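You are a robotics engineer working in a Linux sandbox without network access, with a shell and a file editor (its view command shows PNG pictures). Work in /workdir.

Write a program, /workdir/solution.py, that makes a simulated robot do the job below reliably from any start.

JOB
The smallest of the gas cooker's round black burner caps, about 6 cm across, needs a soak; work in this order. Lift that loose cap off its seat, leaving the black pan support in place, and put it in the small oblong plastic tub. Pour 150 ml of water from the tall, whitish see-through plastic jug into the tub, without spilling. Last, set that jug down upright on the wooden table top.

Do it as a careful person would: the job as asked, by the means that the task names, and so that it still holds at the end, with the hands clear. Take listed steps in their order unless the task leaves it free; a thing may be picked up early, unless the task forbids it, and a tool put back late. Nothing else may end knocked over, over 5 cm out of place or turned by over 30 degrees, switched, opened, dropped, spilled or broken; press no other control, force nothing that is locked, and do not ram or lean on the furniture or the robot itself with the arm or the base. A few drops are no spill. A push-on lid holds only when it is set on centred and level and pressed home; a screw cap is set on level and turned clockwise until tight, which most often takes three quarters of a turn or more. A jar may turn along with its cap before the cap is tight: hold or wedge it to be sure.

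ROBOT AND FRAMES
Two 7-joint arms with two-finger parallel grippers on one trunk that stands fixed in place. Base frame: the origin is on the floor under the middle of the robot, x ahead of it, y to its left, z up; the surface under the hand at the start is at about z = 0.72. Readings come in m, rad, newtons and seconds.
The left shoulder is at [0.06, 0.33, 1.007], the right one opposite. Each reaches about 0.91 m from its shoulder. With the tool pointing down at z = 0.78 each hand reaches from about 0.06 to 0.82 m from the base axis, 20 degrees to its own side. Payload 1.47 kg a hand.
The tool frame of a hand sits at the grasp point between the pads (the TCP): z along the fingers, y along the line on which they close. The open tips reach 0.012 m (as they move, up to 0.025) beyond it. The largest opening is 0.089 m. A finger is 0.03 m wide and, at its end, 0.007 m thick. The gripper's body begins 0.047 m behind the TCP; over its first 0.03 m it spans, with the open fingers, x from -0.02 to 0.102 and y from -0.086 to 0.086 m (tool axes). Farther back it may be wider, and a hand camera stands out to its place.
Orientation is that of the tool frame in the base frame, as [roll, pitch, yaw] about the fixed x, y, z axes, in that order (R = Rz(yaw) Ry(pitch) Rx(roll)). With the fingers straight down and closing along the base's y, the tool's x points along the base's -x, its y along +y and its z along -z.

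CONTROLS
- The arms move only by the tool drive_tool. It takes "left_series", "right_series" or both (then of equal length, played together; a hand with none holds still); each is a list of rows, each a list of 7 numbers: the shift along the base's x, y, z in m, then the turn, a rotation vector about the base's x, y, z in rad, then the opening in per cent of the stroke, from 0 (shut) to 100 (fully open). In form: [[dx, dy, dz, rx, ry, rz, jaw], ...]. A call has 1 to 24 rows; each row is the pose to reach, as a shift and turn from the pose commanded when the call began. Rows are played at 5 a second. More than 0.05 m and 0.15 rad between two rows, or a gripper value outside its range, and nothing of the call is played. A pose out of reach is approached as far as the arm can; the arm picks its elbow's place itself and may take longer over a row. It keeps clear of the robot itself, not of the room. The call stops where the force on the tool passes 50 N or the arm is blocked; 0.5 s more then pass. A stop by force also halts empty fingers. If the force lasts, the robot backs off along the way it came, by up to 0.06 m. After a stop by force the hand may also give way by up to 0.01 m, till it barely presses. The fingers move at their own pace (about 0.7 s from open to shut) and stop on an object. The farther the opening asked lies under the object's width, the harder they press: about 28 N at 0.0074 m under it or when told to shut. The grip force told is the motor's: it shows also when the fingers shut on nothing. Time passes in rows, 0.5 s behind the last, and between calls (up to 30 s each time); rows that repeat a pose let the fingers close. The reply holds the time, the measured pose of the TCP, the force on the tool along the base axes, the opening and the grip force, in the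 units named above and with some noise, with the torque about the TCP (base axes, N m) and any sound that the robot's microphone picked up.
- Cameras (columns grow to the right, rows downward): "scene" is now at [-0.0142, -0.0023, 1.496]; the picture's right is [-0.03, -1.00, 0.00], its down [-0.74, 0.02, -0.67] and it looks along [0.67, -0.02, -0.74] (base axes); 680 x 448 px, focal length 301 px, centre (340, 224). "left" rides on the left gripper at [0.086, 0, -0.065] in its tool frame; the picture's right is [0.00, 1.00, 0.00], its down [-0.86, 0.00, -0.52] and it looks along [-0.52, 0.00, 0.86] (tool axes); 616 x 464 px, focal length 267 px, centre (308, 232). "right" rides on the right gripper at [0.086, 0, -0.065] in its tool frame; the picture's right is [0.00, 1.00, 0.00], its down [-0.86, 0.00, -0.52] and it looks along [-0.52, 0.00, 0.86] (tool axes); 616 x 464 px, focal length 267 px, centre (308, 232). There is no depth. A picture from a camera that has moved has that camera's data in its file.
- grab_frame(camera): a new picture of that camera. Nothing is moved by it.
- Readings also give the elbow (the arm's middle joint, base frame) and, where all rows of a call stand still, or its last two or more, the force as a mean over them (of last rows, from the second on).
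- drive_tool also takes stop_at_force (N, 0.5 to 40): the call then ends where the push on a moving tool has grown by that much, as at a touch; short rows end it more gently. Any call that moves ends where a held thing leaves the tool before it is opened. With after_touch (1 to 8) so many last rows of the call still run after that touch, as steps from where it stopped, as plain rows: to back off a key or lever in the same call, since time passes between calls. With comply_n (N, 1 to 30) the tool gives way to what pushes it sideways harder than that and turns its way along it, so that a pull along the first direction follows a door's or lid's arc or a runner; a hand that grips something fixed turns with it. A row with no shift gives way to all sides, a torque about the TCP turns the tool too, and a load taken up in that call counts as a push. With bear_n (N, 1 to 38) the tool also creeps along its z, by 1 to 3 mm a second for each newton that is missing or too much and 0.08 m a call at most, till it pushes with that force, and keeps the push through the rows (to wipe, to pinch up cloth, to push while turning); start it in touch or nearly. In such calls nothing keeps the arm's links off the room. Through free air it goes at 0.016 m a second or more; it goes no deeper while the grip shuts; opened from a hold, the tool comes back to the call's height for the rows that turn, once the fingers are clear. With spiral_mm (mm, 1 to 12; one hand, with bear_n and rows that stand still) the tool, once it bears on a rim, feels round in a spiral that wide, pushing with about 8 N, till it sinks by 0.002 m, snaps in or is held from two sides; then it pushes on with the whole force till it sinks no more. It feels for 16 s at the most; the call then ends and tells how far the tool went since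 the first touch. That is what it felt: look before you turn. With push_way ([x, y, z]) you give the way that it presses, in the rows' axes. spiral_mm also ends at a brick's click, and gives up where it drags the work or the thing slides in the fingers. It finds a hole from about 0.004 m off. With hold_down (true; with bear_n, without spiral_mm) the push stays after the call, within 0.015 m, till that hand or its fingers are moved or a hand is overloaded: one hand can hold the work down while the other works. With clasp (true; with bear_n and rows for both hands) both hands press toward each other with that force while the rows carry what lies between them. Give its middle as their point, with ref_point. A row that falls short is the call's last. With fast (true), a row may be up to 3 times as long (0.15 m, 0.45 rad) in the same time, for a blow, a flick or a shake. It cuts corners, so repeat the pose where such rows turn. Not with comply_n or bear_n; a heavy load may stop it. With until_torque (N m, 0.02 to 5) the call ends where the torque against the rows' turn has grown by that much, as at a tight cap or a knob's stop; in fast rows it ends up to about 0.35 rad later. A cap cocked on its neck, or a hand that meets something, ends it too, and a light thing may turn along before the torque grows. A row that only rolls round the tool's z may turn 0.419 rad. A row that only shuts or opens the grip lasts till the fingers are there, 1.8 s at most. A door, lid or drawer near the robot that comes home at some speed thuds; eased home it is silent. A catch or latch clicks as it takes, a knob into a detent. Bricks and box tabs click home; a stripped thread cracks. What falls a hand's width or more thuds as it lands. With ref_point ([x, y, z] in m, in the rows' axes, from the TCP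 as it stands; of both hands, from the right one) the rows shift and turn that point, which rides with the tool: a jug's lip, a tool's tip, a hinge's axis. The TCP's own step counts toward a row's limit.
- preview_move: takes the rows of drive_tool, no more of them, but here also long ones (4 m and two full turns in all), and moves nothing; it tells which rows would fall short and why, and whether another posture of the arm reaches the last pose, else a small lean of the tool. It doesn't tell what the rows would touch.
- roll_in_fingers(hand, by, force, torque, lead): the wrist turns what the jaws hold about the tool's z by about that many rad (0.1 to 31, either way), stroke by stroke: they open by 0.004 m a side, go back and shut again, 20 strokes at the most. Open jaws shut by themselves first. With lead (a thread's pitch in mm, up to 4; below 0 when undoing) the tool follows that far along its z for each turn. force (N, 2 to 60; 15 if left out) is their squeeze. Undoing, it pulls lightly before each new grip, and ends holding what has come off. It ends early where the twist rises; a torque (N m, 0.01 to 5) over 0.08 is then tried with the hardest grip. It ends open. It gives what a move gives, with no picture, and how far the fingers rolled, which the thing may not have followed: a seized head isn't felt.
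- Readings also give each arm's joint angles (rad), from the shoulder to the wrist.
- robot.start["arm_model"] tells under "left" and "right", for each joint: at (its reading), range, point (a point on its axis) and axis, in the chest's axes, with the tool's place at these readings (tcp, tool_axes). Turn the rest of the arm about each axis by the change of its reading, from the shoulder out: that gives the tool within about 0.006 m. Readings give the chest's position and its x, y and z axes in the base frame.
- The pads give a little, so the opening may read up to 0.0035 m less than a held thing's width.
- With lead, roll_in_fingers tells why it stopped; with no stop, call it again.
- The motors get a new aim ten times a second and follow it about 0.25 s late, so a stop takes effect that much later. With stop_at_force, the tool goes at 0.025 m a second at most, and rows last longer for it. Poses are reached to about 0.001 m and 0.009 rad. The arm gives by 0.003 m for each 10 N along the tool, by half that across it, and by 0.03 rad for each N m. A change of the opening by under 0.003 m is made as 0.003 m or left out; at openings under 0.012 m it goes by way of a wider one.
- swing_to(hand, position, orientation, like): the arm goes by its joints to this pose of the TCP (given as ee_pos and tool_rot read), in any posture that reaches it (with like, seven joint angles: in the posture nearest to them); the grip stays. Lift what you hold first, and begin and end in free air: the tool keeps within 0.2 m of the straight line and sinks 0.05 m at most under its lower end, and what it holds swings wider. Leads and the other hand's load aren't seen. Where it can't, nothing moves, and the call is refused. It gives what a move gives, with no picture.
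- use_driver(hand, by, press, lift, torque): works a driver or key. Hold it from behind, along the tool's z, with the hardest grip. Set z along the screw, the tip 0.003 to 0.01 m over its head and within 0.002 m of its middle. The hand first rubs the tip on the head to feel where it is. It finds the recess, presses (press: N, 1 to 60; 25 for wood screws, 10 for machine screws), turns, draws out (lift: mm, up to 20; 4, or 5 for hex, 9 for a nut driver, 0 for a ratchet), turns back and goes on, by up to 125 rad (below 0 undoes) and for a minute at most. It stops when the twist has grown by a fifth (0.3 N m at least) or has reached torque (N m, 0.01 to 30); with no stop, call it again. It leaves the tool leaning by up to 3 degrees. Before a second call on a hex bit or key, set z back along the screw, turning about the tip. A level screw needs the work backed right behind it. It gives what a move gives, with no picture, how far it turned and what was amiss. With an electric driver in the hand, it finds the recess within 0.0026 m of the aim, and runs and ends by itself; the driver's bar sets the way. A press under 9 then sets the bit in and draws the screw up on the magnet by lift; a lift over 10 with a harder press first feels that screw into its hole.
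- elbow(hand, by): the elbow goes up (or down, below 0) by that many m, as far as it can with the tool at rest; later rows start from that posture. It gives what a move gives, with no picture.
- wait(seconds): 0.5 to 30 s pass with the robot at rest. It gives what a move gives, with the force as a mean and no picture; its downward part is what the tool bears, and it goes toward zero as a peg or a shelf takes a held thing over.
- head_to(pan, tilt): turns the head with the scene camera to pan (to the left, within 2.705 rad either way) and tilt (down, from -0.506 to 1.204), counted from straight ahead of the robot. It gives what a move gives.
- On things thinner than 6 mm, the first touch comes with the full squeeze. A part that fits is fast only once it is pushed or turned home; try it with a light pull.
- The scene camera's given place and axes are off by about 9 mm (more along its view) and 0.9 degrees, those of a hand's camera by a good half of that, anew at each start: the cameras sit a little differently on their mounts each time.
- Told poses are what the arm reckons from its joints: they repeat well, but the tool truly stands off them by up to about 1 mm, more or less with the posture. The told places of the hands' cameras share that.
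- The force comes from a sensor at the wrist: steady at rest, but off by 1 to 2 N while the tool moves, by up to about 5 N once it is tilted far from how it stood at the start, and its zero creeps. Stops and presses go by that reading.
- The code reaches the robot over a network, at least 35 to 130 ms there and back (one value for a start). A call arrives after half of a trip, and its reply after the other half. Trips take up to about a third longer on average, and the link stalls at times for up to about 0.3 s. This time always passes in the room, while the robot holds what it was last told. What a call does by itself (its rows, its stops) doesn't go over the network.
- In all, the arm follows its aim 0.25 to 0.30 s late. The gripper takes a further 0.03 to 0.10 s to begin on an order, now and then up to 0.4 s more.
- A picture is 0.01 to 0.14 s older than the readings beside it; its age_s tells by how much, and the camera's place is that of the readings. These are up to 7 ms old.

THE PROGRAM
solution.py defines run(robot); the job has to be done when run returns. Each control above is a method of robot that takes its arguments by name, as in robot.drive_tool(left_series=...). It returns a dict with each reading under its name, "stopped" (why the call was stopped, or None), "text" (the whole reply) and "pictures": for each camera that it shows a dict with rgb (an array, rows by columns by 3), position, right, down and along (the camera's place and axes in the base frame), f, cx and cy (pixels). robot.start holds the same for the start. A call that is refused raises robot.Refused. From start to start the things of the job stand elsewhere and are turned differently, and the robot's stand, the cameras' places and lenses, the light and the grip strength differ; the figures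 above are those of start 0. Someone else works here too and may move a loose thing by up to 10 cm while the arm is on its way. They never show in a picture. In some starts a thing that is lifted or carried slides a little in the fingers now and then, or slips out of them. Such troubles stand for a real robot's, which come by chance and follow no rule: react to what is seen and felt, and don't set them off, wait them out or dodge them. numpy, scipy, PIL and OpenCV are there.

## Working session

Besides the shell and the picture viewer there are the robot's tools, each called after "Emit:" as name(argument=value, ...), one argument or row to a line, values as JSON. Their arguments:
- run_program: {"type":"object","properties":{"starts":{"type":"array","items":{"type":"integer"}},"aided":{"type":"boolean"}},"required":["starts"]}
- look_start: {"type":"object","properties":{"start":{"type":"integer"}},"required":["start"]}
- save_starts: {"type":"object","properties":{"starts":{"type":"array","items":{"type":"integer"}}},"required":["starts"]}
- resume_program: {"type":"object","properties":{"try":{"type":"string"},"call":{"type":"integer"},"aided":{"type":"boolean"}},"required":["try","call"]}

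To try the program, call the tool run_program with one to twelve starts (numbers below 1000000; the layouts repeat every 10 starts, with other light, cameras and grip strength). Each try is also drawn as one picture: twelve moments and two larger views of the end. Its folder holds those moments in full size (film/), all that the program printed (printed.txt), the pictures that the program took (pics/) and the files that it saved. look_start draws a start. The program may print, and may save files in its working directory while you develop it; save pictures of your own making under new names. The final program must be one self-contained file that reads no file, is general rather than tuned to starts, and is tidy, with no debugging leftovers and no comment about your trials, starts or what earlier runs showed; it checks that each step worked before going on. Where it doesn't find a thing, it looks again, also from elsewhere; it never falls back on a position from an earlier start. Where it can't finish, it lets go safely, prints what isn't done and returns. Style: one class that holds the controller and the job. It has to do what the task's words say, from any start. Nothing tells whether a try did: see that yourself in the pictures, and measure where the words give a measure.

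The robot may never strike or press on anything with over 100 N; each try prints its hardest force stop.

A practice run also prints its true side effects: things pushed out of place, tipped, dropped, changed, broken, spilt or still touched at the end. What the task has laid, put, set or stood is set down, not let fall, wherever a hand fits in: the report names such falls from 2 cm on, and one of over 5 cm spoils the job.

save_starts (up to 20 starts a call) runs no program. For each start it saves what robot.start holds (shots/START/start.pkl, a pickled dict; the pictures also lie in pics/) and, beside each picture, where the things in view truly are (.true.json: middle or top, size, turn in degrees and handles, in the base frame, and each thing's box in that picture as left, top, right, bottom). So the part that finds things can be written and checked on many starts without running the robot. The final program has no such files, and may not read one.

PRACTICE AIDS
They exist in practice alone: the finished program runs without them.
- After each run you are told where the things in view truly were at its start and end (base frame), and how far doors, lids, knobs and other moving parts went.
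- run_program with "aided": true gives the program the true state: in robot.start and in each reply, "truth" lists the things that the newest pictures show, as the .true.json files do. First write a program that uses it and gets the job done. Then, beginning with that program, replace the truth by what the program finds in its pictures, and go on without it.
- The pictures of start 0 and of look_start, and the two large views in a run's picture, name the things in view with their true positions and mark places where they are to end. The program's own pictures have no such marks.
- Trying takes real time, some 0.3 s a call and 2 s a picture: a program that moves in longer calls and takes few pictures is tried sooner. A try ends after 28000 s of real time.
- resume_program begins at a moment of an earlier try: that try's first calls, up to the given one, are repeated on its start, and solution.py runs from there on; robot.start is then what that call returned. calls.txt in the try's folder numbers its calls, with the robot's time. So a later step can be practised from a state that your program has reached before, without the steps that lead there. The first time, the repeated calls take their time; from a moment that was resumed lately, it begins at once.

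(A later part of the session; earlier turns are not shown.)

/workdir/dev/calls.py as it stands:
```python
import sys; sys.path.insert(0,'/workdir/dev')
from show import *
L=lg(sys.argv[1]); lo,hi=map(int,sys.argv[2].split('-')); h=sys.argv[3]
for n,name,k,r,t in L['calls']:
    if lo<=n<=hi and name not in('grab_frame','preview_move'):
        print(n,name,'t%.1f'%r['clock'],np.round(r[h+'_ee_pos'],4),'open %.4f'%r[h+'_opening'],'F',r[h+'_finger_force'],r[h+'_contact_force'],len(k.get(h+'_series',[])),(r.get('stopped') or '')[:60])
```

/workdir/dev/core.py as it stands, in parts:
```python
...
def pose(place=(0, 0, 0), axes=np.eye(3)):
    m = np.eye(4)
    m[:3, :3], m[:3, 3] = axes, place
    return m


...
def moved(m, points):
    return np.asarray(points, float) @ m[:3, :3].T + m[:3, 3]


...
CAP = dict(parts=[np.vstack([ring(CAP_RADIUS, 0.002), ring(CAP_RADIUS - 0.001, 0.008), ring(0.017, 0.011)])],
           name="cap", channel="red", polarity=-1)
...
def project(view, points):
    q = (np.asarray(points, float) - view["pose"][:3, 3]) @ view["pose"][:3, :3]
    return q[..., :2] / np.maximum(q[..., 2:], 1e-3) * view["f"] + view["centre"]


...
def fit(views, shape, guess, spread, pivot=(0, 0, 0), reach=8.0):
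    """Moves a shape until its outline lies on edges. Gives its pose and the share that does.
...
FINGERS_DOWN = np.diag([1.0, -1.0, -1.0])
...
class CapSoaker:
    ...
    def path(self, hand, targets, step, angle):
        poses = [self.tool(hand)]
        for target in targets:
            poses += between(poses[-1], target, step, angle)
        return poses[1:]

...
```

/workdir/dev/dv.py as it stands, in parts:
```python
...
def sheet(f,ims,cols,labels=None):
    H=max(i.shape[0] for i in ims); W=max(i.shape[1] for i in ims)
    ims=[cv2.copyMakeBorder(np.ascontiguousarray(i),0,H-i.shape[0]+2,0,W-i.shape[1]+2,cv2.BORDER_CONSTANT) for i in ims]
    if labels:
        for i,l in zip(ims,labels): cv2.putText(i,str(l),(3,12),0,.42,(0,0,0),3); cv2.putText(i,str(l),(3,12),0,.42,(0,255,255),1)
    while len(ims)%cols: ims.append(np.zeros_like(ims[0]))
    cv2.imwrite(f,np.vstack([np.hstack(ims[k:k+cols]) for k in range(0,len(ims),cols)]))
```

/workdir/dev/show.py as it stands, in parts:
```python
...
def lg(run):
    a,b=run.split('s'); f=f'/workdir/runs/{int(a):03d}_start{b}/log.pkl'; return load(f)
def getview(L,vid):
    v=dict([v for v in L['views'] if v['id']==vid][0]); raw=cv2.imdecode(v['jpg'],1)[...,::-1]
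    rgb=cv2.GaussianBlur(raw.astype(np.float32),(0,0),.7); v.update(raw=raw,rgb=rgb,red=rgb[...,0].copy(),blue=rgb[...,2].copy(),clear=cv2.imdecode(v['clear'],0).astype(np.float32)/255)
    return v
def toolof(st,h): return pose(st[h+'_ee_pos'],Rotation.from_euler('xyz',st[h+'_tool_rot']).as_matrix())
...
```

View /workdir/dev/m.png

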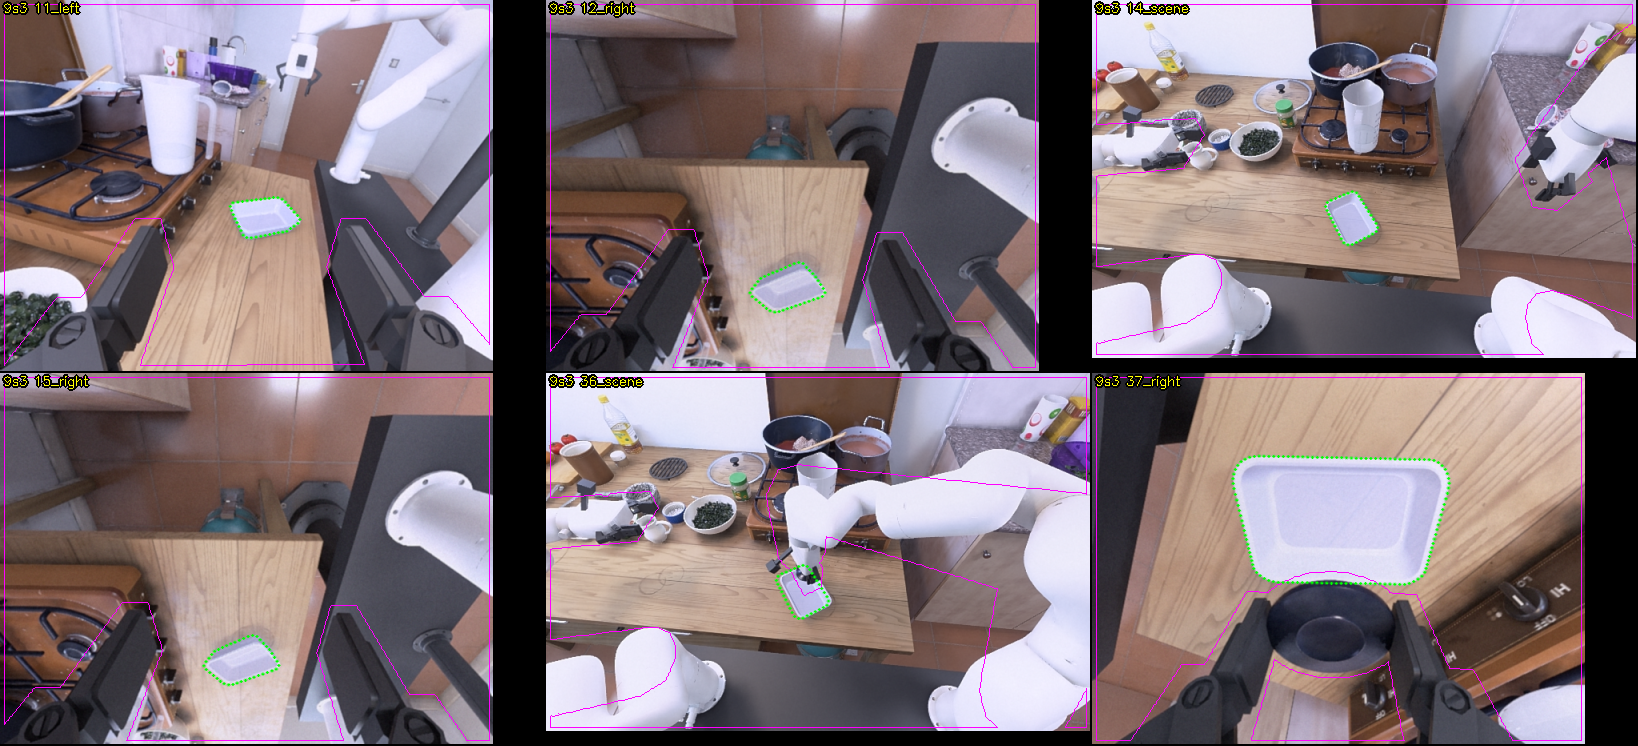

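```bash
cd /workdir && cut -c1-250 runs/009_start3/dev.txt | sed -n 110,140p; python3 dev/calls.py 9s3 24-36 right;  python3 dev/calls.py 9s3 95-106 right; python3 - <<'EOF'
import sys; sys.path.insert(0,'/workdir/dev')
from show import *
for run,n in (('9s3',102),('9s2',68),('9s2',125)):
    L=lg(run)
    for c in L['calls']:
        if c[0]==n:
            print(run,n); 
            for k,v in c[2].items(): print(k); print(np.round(v,3))
            print(c[3]['text'][:900])
EOF
```

```text
[  69.1] ! cap_into_tub RuntimeError('the scene camera does not show the jug') L[ 0.95 -1.13 -1.67  2.05  0.35  1.58 -1.7 ] R[ 0.44  0.28  0.52  2.   -0.17  0.92 -1.12]
[  69.1] > put_cap_down call 80
[  69.1] > bring_cap call 80 right (0.3550 -0.1100 0.7189 y-150.0 t-180.0)
[  69.1] > clear_jug_from call 80
[  74.0] ! clear_jug_from RuntimeError('the scene camera does not show the jug') L[ 0.95 -1.13 -1.67  2.05  0.35  1.58 -1.7 ] R[ 0.44  0.28  0.52  2.   -0.17  0.92 -1.12]
[  74.0] ! bring_cap RuntimeError('the scene camera does not show the jug') L[ 0.95 -1.13 -1.67  2.05  0.35  1.58 -1.7 ] R[ 0.44  0.28  0.52  2.   -0.17  0.92 -1.12]
[  74.0] ! put_cap_down RuntimeError('the scene camera does not show the jug') L[ 0.95 -1.13 -1.67  2.05  0.35  1.58 -1.7 ] R[ 0.44  0.28  0.52  2.   -0.17  0.92 -1.12]
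[  74.0] > put_cap_down call 87
[  74.0] > bring_cap call 87 right (0.3550 -0.1100 0.7189 y-150.0 t-180.0)
[  74.0] > clear_jug_from call 87
[  79.0] ! clear_jug_from RuntimeError('the scene camera does not show the jug') L[ 0.95 -1.13 -1.67  2.05  0.35  1.58 -1.7 ] R[ 0.44  0.28  0.52  2.   -0.17  0.92 -1.12]
[  79.0] ! bring_cap RuntimeError('the scene camera does not show the jug') L[ 0.95 -1.13 -1.67  2.05  0.35  1.58 -1.7 ] R[ 0.44  0.28  0.52  2.   -0.17  0.92 -1.12]
[  79.0] ! put_cap_down RuntimeError('the scene camera does not show the jug') L[ 0.95 -1.13 -1.67  2.05  0.35  1.58 -1.7 ] R[ 0.44  0.28  0.52  2.   -0.17  0.92 -1.12]
[  79.0] > put_cap_down call 94
[  79.0] > bring_cap call 94 right (0.3550 -0.1100 0.7189 y-150.0 t-180.0)
[  79.0] > clear_jug_from call 94
[  83.9] ! clear_jug_from RuntimeError('the scene camera does not show the jug') L[ 0.95 -1.13 -1.67  2.05  0.35  1.58 -1.7 ] R[ 0.44  0.28  0.52  2.   -0.17  0.92 -1.12]
[  83.9] ! bring_cap RuntimeError('the scene camera does not show the jug') L[ 0.95 -1.13 -1.67  2.05  0.35  1.58 -1.7 ] R[ 0.44  0.28  0.52  2.   -0.17  0.92 -1.12]
[  83.9] ! put_cap_down RuntimeError('the scene camera does not show the jug') L[ 0.95 -1.13 -1.67  2.05  0.35  1.58 -1.7 ] R[ 0.44  0.28  0.52  2.   -0.17  0.92 -1.12]
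[  83.9] > stand_jug call 101
[  83.9] < stand_jug  L[ 0.95 -1.13 -1.67  2.05  0.35  1.58 -1.7 ] R[ 0.44  0.28  0.52  2.   -0.17  0.92 -1.12]
[  83.9] > park call 101 right
[  83.9] STOPPED 102 drive_tool stopped in row 13 (right hand): the held thing left the tool; the commanded pose is now the measured one [0.1, -0.5, -0.1] [0.1, -0.2, 0.1]
[  83.9] SOUND 102 ['heard: thud']
[  87.2] ! park RuntimeError('the right arm was stopped: stopped in row 13 (right hand): the held thing left the tool; the commanded pose is now the measured one') L[ 0.95 -1.13 -1.67  2.05  0.35  1.58 -1.7 ] R[ 0.08 -0.61 -0.01  2.45 -0.    1.3  -2.
[  87.2] > park call 102 right
[  87.2] SOUND 103 ['heard: thud']
[  95.5] < park  L[ 0.95 -1.13 -1.67  2.05  0.35  1.58 -1.7 ] R[-0.31 -0.62  0.16  2.41  0.1   1.35  1.37]
[  95.5] > park call 105 left
[  95.5] < park  L[ 0.95 -1.13 -1.67  2.05  0.35  1.58 -1.7 ] R[-0.31 -0.62  0.16  2.41  0.1   1.35  1.37]
[  95.5] END real 175 s cpu 6
24 drive_tool t26.9 [ 0.7024 -0.0643  0.8607] open 0.0820 F 0.1 [0.2, -0.3, 0.5] 3 
25 drive_tool t29.4 [ 0.7023 -0.0627  0.8436] open 0.0820 F 0.1 [0.1, -0.3, 0.3] 9 
26 drive_tool t31.0 [ 0.7023 -0.0629  0.8438] open 0.0636 F 27.8 [0.1, 0.0, 2.7] 1 
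27 drive_tool t32.7 [ 0.702  -0.0632  0.8547] open 0.0636 F 28.0 [0.1, 0.0, -0.3] 5 
28 drive_tool t33.9 [ 0.7018 -0.0633  0.8793] open 0.0636 F 28.0 [0.2, 0.2, -0.3] 3 
29 drive_tool t37.2 [ 0.3997 -0.1089  0.8793] open 0.0636 F 27.9 [0.0, 0.0, -0.6] 13 
33 drive_tool t38.7 [ 0.4002 -0.1087  0.8795] open 0.0636 F 27.8 [0.0, -0.2, -0.4] 2 
34 drive_tool t40.9 [ 0.4001 -0.1084  0.879 ] open 0.0636 F 28.1 [0.3, -0.2, -0.5] 8 
35 drive_tool t43.2 [0.368  0.0807 0.8793] open 0.0636 F 27.7 [0.2, -0.1, 0.0] 8 
96 head_to t80.6 [0.3681 0.0804 0.8793] open 0.0636 F 27.4 [-0.2, 0.2, -0.1] 0 
98 head_to t82.4 [0.3681 0.0803 0.8793] open 0.0636 F 28.1 [-0.2, 0.0, -0.2] 0 
100 head_to t83.9 [0.3681 0.0803 0.8793] open 0.0636 F 28.1 [0.2, -0.1, 0.1] 0 
102 drive_tool t87.2 [ 0.3606 -0.3073  1.0144] open 0.0052 F 3.3 [0.1, -0.2, 0.1] 15 stopped in row 13 (right hand): the held thing left the tool
103 drive_tool t88.8 [ 0.36   -0.3605  1.0298] open 0.0000 F 20.5 [0.0, -0.1, 0.3] 5 
104 drive_tool t90.7 [ 0.36   -0.3603  1.0296] open 0.0888 F 0.2 [0.0, 0.3, 0.2] 1 
105 swing_to t95.5 [ 0.3597 -0.3603  1.0299] open 0.0888 F 0.1 [0.4, 0.0, 0.1] 0 
9s3 102
right_series
[[ 0.     0.     0.016  0.     0.     0.     0.   ]
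 [ 0.     0.     0.016  0.     0.     0.     0.   ]
 [-0.001 -0.037  0.027  0.     0.     0.     0.   ]
 [-0.001 -0.073  0.038  0.     0.     0.     0.   ]
 [-0.002 -0.11   0.049  0.     0.     0.     0.   ]
 [-0.003 -0.147  0.061  0.     0.     0.     0.   ]
 [-0.003 -0.183  0.072  0.     0.     0.     0.   ]
 [-0.004 -0.22   0.083  0.     0.     0.     0.   ]
 [-0.005 -0.257  0.094  0.     0.     0.     0.   ]
 [-0.005 -0.294  0.106  0.     0.     0.     0.   ]
 [-0.006 -0.33   0.117  0.     0.     0.     0.   ]
 [-0.007 -0.367  0.128  0.     0.     0.     0.   ]
 [-0.007 -0.404  0.139  0.     0.     0.     0.   ]
 [-0.008 -0.44   0.151  0.     0.     0.     0.   ]
 [-0.008 -0.44   0.151  0.     0.     0.     0.   ]]
clock: 87.2
left_ee_pos: [0.3818, 0.4925, 1.0362]
left_tool_rot: [1.578, -1.419, 0.192]
left_contact_force: [0.1, -0.5, -0.1]
left_torque: [0.0, -0.05, 0.03]
left_opening: 0.0888
left_finger_force: 0.1
left_joint angles: [0.953, -1.134, -1.67, 2.051, 0.349, 1.581, -1.698]
left_elbow: [-0.053, 0.5789, 1.1261]
right_ee_pos: [0.3606, -0.3073, 1.0144]
right_tool_rot: [-3.141, -0.003, 2.171]
right_contact_force: [0.1, -0.2, 0.1]
right_torque: [0.0, 0.02, -0.01]
right_opening: 0.0052
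right_finger_force: 3.3
right_joint angles: [0.084, -0.611, -0.009, 2.45, -0.002, 1.304, -2.094]
right_elbow: [-0.0649, -0.341, 1.277]
right joints allow a turn about the tool's z of: [6.283, -2.443]
chest position: [0.0002, 0.0002, 1.0071]
chest axes: [[1.0, 0.0, -0.0001], [0.0, 1.0, -0.0001], [0.0001, 0.0001, 1.0]]
head pan, tilt: [0.101, 0.92]
heard: thud
stopped in row 13 (right hand): the held thing left the 
9s2 68
left_series
[[ 0.     0.     0.    -0.    -0.     0.35   0.   ]
 [ 0.     0.     0.    -0.001 -0.001  0.7    0.   ]
 [ 0.     0.     0.    -0.001 -0.001  1.05   0.   ]
 [ 0.     0.     0.    -0.002 -0.001  1.4    0.   ]
 [ 0.     0.     0.    -0.002 -0.002  1.75   0.   ]
 [ 0.     0.     0.    -0.003 -0.002  2.1    0.   ]
 [ 0.     0.     0.    -0.003 -0.003  2.45   0.   ]
 [ 0.     0.     0.    -0.003 -0.003  2.8    0.   ]]
clock: 87.9
left_ee_pos: [0.3611, 0.0406, 0.8792]
left_tool_rot: [3.136, -0.003, 1.608]
left_contact_force: [0.1, 0.1, 0.0]
left_torque: [-0.02, 0.02, 0.0]
left_opening: 0.0032
left_finger_force: 2.9
left_joint angles: [0.686, -0.051, 0.082, 2.37, -0.003, 0.82, 2.377]
left_elbow: [0.0861, 0.303, 1.3021]
right_ee_pos: [0.3601, -0.36, 1.0301]
right_tool_rot: [-3.14, 0.002, -1.566]
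right_contact_force: [-0.5, 0.5, 0.0]
right_torque: [-0.06, -0.09, 0.0]
right_opening: 0.0887
right_finger_force: 0.0
right_joint angles: [-0.312, -0.623, 0.161, 2.407, 0.099, 1.353, 1.363]
right_elbow: [-0.0601, -0.2821, 1.2749]
left joints allow a turn about the tool's z of: [5.411, -0.698]
chest position: [-0.0, -0.0001, 1.0071]
chest axes: [[1.0, 0.0, 0.0001], [0.0, 1.0, 0.0], [-0.0001, 0.0, 1.0]]
head pan, tilt: [0.098, 0.922]
heard: thud
stopped in row 8 (left hand): the held thing left the tool; the comman
9s2 125
left_series
[[ 0.024 -0.012 -0.    -0.001  0.001  0.035  0.   ]
 [ 0.049 -0.024 -0.    -0.002  0.001  0.071  0.   ]
 [ 0.073 -0.036 -0.    -0.003  0.002  0.106  0.   ]
 [ 0.098 -0.048 -0.    -0.004  0.003  0.141  0.   ]
 [ 0.122 -0.06  -0.    -0.005  0.003  0.176  0.   ]
 [ 0.122 -0.06  -0.    -0.005  0.003  0.176  0.   ]]
clock: 145.2
left_ee_pos: [0.3588, 0.0403, 0.8788]
left_tool_rot: [3.138, 0.0, -0.875]
left_contact_force: [-0.1, -0.1, 0.4]
left_torque: [0.01, -0.02, 0.01]
left_opening: 0.0
left_finger_force: 22.2
left_joint angles: [0.613, -0.054, 0.155, 2.374, 0.016, 0.82, -0.117]
left_elbow: [0.0849, 0.3031, 1.302]
right_ee_pos: [0.3602, -0.3601, 1.0301]
right_tool_rot: [-3.14, 0.002, -1.566]
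right_contact_force: [0.1, 0.0, -0.5]
right_torque: [0.0, 0.01, 0.0]
right_opening: 0.0887
right_finger_force: 0.2
right_joint angles: [-0.312, -0.625, 0.161, 2.405, 0.099, 1.353, 1.363]
right_elbow: [-0.0601, -0.2821, 1.2749]
left joints allow a turn about the tool's z of: [2.967, -3.142]
chest position: [0.0001, -0.0001, 1.0071]
chest axes: [[1.0, 0.0, 0.0], [0.0, 1.0, 0.0], [0.0, 0.0, 1.0]]
head pan, tilt: [0.099, 0.922]
stopped in row 6 (left hand): the held thing left the tool; the commanded pose is now t
```

```bash
cd /workdir && cat > dev/inhand.py <<'EOF'
import sys; sys.path.insert(0,'/workdir/dev')
from show import *
for run in sys.argv[1:]:
    L=lg(run)
    for v in L['views']:
        h=v['camera']
        if h=='scene': continue
        st=v['state']
        if abs(st[h+'_opening']-0.0638)<0.003:
            T=toolof(st,h); t=v['truth'].get('small burner cap')
            c=moved(np.linalg.inv(T),t['centre']) if t else None
            vv=getview(L,v['id'])
            g=T@pose([0,0,0.018],FINGERS_DOWN)
            vv['clear'][4:-4,4:-4]=1
            r,sh=fit([vv],CAP,g,np.array([0.003,0.0005,0.004,0.001,0.1,1e-4]),reach=8)
            m=np.linalg.inv(T)@r
            print(run,v['id'],'t%.1f'%v['clock'],'open',st[h+'_opening'],'truth in tool mm',np.round(c*1000,1),'tilt',t.get('tilt'),'| fit',np.round(m[:3,3]*1000,1),np.round(np.degrees(np.arcsin(m[0,2])),1),'%.2f'%sh)
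EOF
python3 dev/inhand.py 9s2 9s3 9s4 9s5 9s6 9s7 9s8 9s9
```

```text
9s2 31_right t40.6 open 0.0632 truth in tool mm [ 1.2  0.4 13.6] tilt 1 | fit [ 0.7 -0.2 18.5] -0.6 0.84
9s2 37_right t45.2 open 0.0632 truth in tool mm [ 1.4 -0.2 13.9] tilt 1 | fit [ 0.9  0.1 18.6] -1.1 0.76
9s2 40_right t45.2 open 0.0632 truth in tool mm [ 1.4 -0.2 13.9] tilt 1 | fit [ 0.8  0.1 18.7] -1.0 0.76
9s2 66_left t84.5 open 0.0641 truth in tool mm [-0.1  0.6 16.6] tilt 0 | fit [ 0.  -0.  21.4] -1.5 0.94
9s2 89_left t118.0 open 0.0635 truth in tool mm [-0.3  0.  15.1] tilt 180 | fit [-0.2  0.1 22.5] -1.3 0.76
9s2 98_left t123.6 open 0.0635 truth in tool mm [-0.1 -0.  15.9] tilt 180 | fit [-0.2  0.1 22.5] -1.3 0.75
9s2 107_left t129.6 open 0.0635 truth in tool mm [-0.1 -0.  15.9] tilt 180 | fit [-0.2  0.1 22.5] -1.3 0.75
9s2 116_left t135.5 open 0.0635 truth in tool mm [-0.1 -0.  15.9] tilt 180 | fit [-0.2  0.1 22.5] -1.3 0.75
9s3 31_right t37.2 open 0.0636 truth in tool mm [-1.1 -1.6 11.3] tilt 0 | fit [-0.6  0.  17.1] -1.4 0.69
9s3 37_right t43.2 open 0.0636 truth in tool mm [ 0.2  0.2 12.3] tilt 0 | fit [-0.7 -0.  17.3] -1.4 0.86
9s3 46_right t48.2 open 0.0636 truth in tool mm [ 0.6  0.4 12.3] tilt 0 | fit [-0.7 -0.  17.3] -1.4 0.87
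9s3 55_right t53.4 open 0.0636 truth in tool mm [ 0.6  0.3 12.3] tilt 0 | fit [-0.7 -0.  17.3] -1.4 0.86
9s3 64_right t58.7 open 0.0636 truth in tool mm [ 0.6  0.4 12.3] tilt 0 | fit [-0.7 -0.  17.3] -1.4 0.86
9s3 73_right t63.9 open 0.0636 truth in tool mm [ 0.6  0.3 12.3] tilt 0 | fit [-0.7 -0.  17.3] -1.4 0.85
9s4 31_right t33.1 open 0.0634 truth in tool mm [ 0.6 -0.6 10.6] tilt 0 | fit [ 0.4 -0.  16.3] -1.3 0.74
9s4 54_right t64.4 open 0.0634 truth in tool mm [ 0.1  0.4 10.9] tilt 0 | fit [ 0.3  0.1 16.5] -1.1 0.79
9s5 31_right t35.3 open 0.0635 truth in tool mm [-0.4 -0.8 11.9] tilt 0 | fit [-0.8 -0.2 16.9] -1.6 0.85
9s5 37_right t39.4 open 0.0635 truth in tool mm [-0.7  0.3 12.1] tilt 0 | fit [-0.9 -0.1 17.3] -1.9 0.76
9s6 31_right t38.6 open 0.0635 truth in tool mm [-0.1 -0.3  7.2] tilt 1 | fit [-2.8 -0.8 18.9] -3.3 0.52
9s6 54_right t71.6 open 0.0635 truth in tool mm [-0.2  0.4  7.3] tilt 8 | fit [-2.9 -0.9 19. ] -3.3 0.52
9s7 31_right t36.5 open 0.0633 truth in tool mm [ 1.7  0.5 10.2] tilt 1 | fit [ 0.7 -0.2 15.4] -1.1 0.73
9s7 53_right t67.2 open 0.0633 truth in tool mm [ 1.8 -0.7 10.4] tilt 0 | fit [ 0.6 -0.  15.4] -1.0 0.72
9s8 31_right t34.4 open 0.0634 truth in tool mm [-0.2 -0.3 12.4] tilt 1 | fit [-0.9 -0.  18.3] -1.4 0.87
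9s8 37_right t39.0 open 0.0634 truth in tool mm [-0.9  0.3 13.2] tilt 1 | fit [-1.   0.1 18.4] -1.4 0.93
9s9 31_right t36.4 open 0.0635 truth in tool mm [ 0.8 -0.5 11.6] tilt 0 | fit [ 0.1 -0.1 17.7] -1.6 0.77
9s9 54_right t68.1 open 0.0635 truth in tool mm [-0.  -0.2 12.2] tilt 0 | fit [-0.  -0.  17.8] -1.6 0.87
```

```bash
cd /workdir && python3 - <<'EOF'
import sys; sys.path.insert(0,'/workdir/dev')
from show import *
ims=[];labs=[]
for run,vid in (('9s3','21_right'),('9s3','23_right'),('9s6','23_right')):
    L=lg(run)
    try: v=getview(L,vid)
    except Exception as e: print(run,[x['id'] for x in L['views']][:20]); continue
    c=project(v,np.array(v['truth']['small burner cap']['centre'])).astype(int)
    im=cv2.copyMakeBorder(np.ascontiguousarray(v['raw'][...,::-1]),200,200,200,200,0)[c[1]+60:c[1]+340,c[0]+60:c[0]+340]
    ims.append(cv2.resize(im,None,fx=1.8,fy=1.8,interpolation=cv2.INTER_CUBIC)); labs.append(run+vid)
L=lg('9s3')
v=getview(L,'12_right'); 
v=getview(L,'11_left'); im=np.ascontiguousarray(v['raw'][...,::-1])[120:300,40:300]; ims.append(cv2.resize(im,None,fx=2.6,fy=2.6,interpolation=cv2.INTER_CUBIC)); labs.append('left')
sheet('dev/m.png',ims,2,labs)
EOF
grep -h "in hand" runs/009_start*/dev.txt | cut -c1-100 | awk '{print}' | head -70
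```

```text
[  51.4] < watch_jug  in hand (-0.0046 -0.0007 -0.0037 y0.3 t1.8)
[  90.9] < watch_jug  in hand (-0.0051 0.0004 -0.0035 y0.3 t2.0)
[  95.6] < watch_jug  in hand (-0.0044 -0.0001 -0.0034 y0.0 t1.7)
[  98.2] < watch_jug  in hand (-0.0040 0.0008 -0.0027 y0.5 t1.4)
[ 111.1] < watch_jug  in hand (-0.0042 0.0005 -0.0029 y-0.2 t1.6)
[ 113.9] < watch_jug  in hand (-0.0040 0.0009 -0.0027 y0.7 t1.4)
[ 123.4] < watch_jug  in hand (-0.0041 0.0004 -0.0029 y-0.1 t1.6)
[ 130.1] < watch_jug  in hand (-0.0049 0.0005 -0.0035 y0.2 t1.9)
[  72.1] < watch_jug  in hand (-0.0047 -0.0000 -0.0038 y-0.3 t1.9)
[  77.6] < watch_jug  in hand (-0.0050 0.0011 -0.0036 y-0.7 t2.0)
[  82.0] < watch_jug  in hand (-0.0048 0.0013 -0.0036 y-0.7 t1.9)
[  84.5] < watch_jug  in hand (-0.0037 0.0007 -0.0031 y-0.3 t1.5)
[  97.3] < watch_jug  in hand (-0.0043 0.0012 -0.0033 y-0.7 t1.7)
[  99.9] < watch_jug  in hand (-0.0037 0.0004 -0.0031 y-0.2 t1.5)
[ 108.9] < watch_jug  in hand (-0.0043 0.0012 -0.0034 y-0.7 t1.8)
[ 111.8] < watch_jug  in hand (-0.0036 0.0005 -0.0031 y-0.2 t1.5)
[ 119.2] < watch_jug  in hand (-0.0042 0.0011 -0.0033 y-0.8 t1.7)
[ 125.9] < watch_jug  in hand (-0.0045 0.0003 -0.0038 y-0.1 t1.8)
[  58.1] < watch_jug  in hand (-0.0044 -0.0006 -0.0038 y0.3 t1.7)
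[  98.2] < watch_jug  in hand (-0.0048 0.0002 -0.0037 y0.3 t1.8)
[ 103.0] < watch_jug  in hand (-0.0045 0.0009 -0.0032 y-0.4 t1.7)
[ 105.7] < watch_jug  in hand (-0.0036 0.0000 -0.0029 y-0.3 t1.4)
[ 121.4] < watch_jug  in hand (-0.0039 0.0010 -0.0028 y-0.4 t1.5)
[ 124.5] < watch_jug  in hand (-0.0033 0.0004 -0.0029 y-0.2 t1.3)
[ 134.8] < watch_jug  in hand (-0.0039 0.0010 -0.0029 y-0.4 t1.5)
[ 141.0] < watch_jug  in hand (-0.0043 0.0007 -0.0034 y-0.1 t1.6)
[  55.0] < watch_jug  in hand (-0.0031 -0.0011 -0.0043 y1.4 t1.3)
[  89.0] < watch_jug  in hand (-0.0039 0.0003 -0.0040 y0.9 t1.5)
[  93.5] < watch_jug  in hand (-0.0037 0.0006 -0.0036 y0.2 t1.4)
[  96.0] < watch_jug  in hand (-0.0029 -0.0002 -0.0034 y0.6 t1.2)
[ 110.5] < watch_jug  in hand (-0.0030 0.0008 -0.0031 y0.1 t1.2)
[ 113.1] < watch_jug  in hand (-0.0027 0.0001 -0.0032 y0.6 t1.1)
[ 123.9] < watch_jug  in hand (-0.0031 0.0009 -0.0031 y0.1 t1.2)
[ 131.2] < watch_jug  in hand (-0.0033 -0.0001 -0.0038 y1.0 t1.3)
[  74.2] < watch_jug  in hand (-0.0044 0.0004 -0.0037 y0.1 t1.7)
[  79.4] < watch_jug  in hand (-0.0048 0.0016 -0.0034 y-0.5 t1.8)
[  83.7] < watch_jug  in hand (-0.0044 0.0017 -0.0031 y-0.5 t1.7)
[  86.0] < watch_jug  in hand (-0.0034 0.0009 -0.0028 y-0.3 t1.3)
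[ 100.3] < watch_jug  in hand (-0.0039 0.0015 -0.0029 y-0.6 t1.5)
[ 103.0] < watch_jug  in hand (-0.0034 0.0008 -0.0029 y-0.2 t1.3)
[ 110.6] < watch_jug  in hand (-0.0039 0.0015 -0.0029 y-0.5 t1.5)
[ 113.1] < watch_jug  in hand (-0.0034 0.0007 -0.0030 y-0.2 t1.3)
[ 120.7] < watch_jug  in hand (-0.0039 0.0015 -0.0030 y-0.5 t1.5)
[ 123.3] < watch_jug  in hand (-0.0034 0.0007 -0.0030 y-0.2 t1.3)
[ 131.1] < watch_jug  in hand (-0.0039 0.0015 -0.0030 y-0.6 t1.5)
[ 137.6] < watch_jug  in hand (-0.0043 0.0005 -0.0038 y0.2 t1.7)
[  55.2] < watch_jug  in hand (-0.0046 -0.0005 -0.0033 y0.2 t1.8)
[  94.1] < watch_jug  in hand (-0.0053 0.0002 -0.0033 y0.3 t2.0)
[  98.6] < watch_jug  in hand (-0.0051 0.0008 -0.0028 y-0.2 t1.9)
[ 101.1] < watch_jug  in hand (-0.0043 0.0005 -0.0025 y-0.3 t1.7)
[ 114.1] < watch_jug  in hand (-0.0045 0.0008 -0.0025 y-0.2 t1.7)
[ 116.7] < watch_jug  in hand (-0.0041 0.0002 -0.0025 y-0.2 t1.6)
[ 127.0] < watch_jug  in hand (-0.0045 0.0007 -0.0025 y-0.2 t1.7)
[ 132.8] < watch_jug  in hand (-0.0048 -0.0000 -0.0032 y0.3 t1.9)
```

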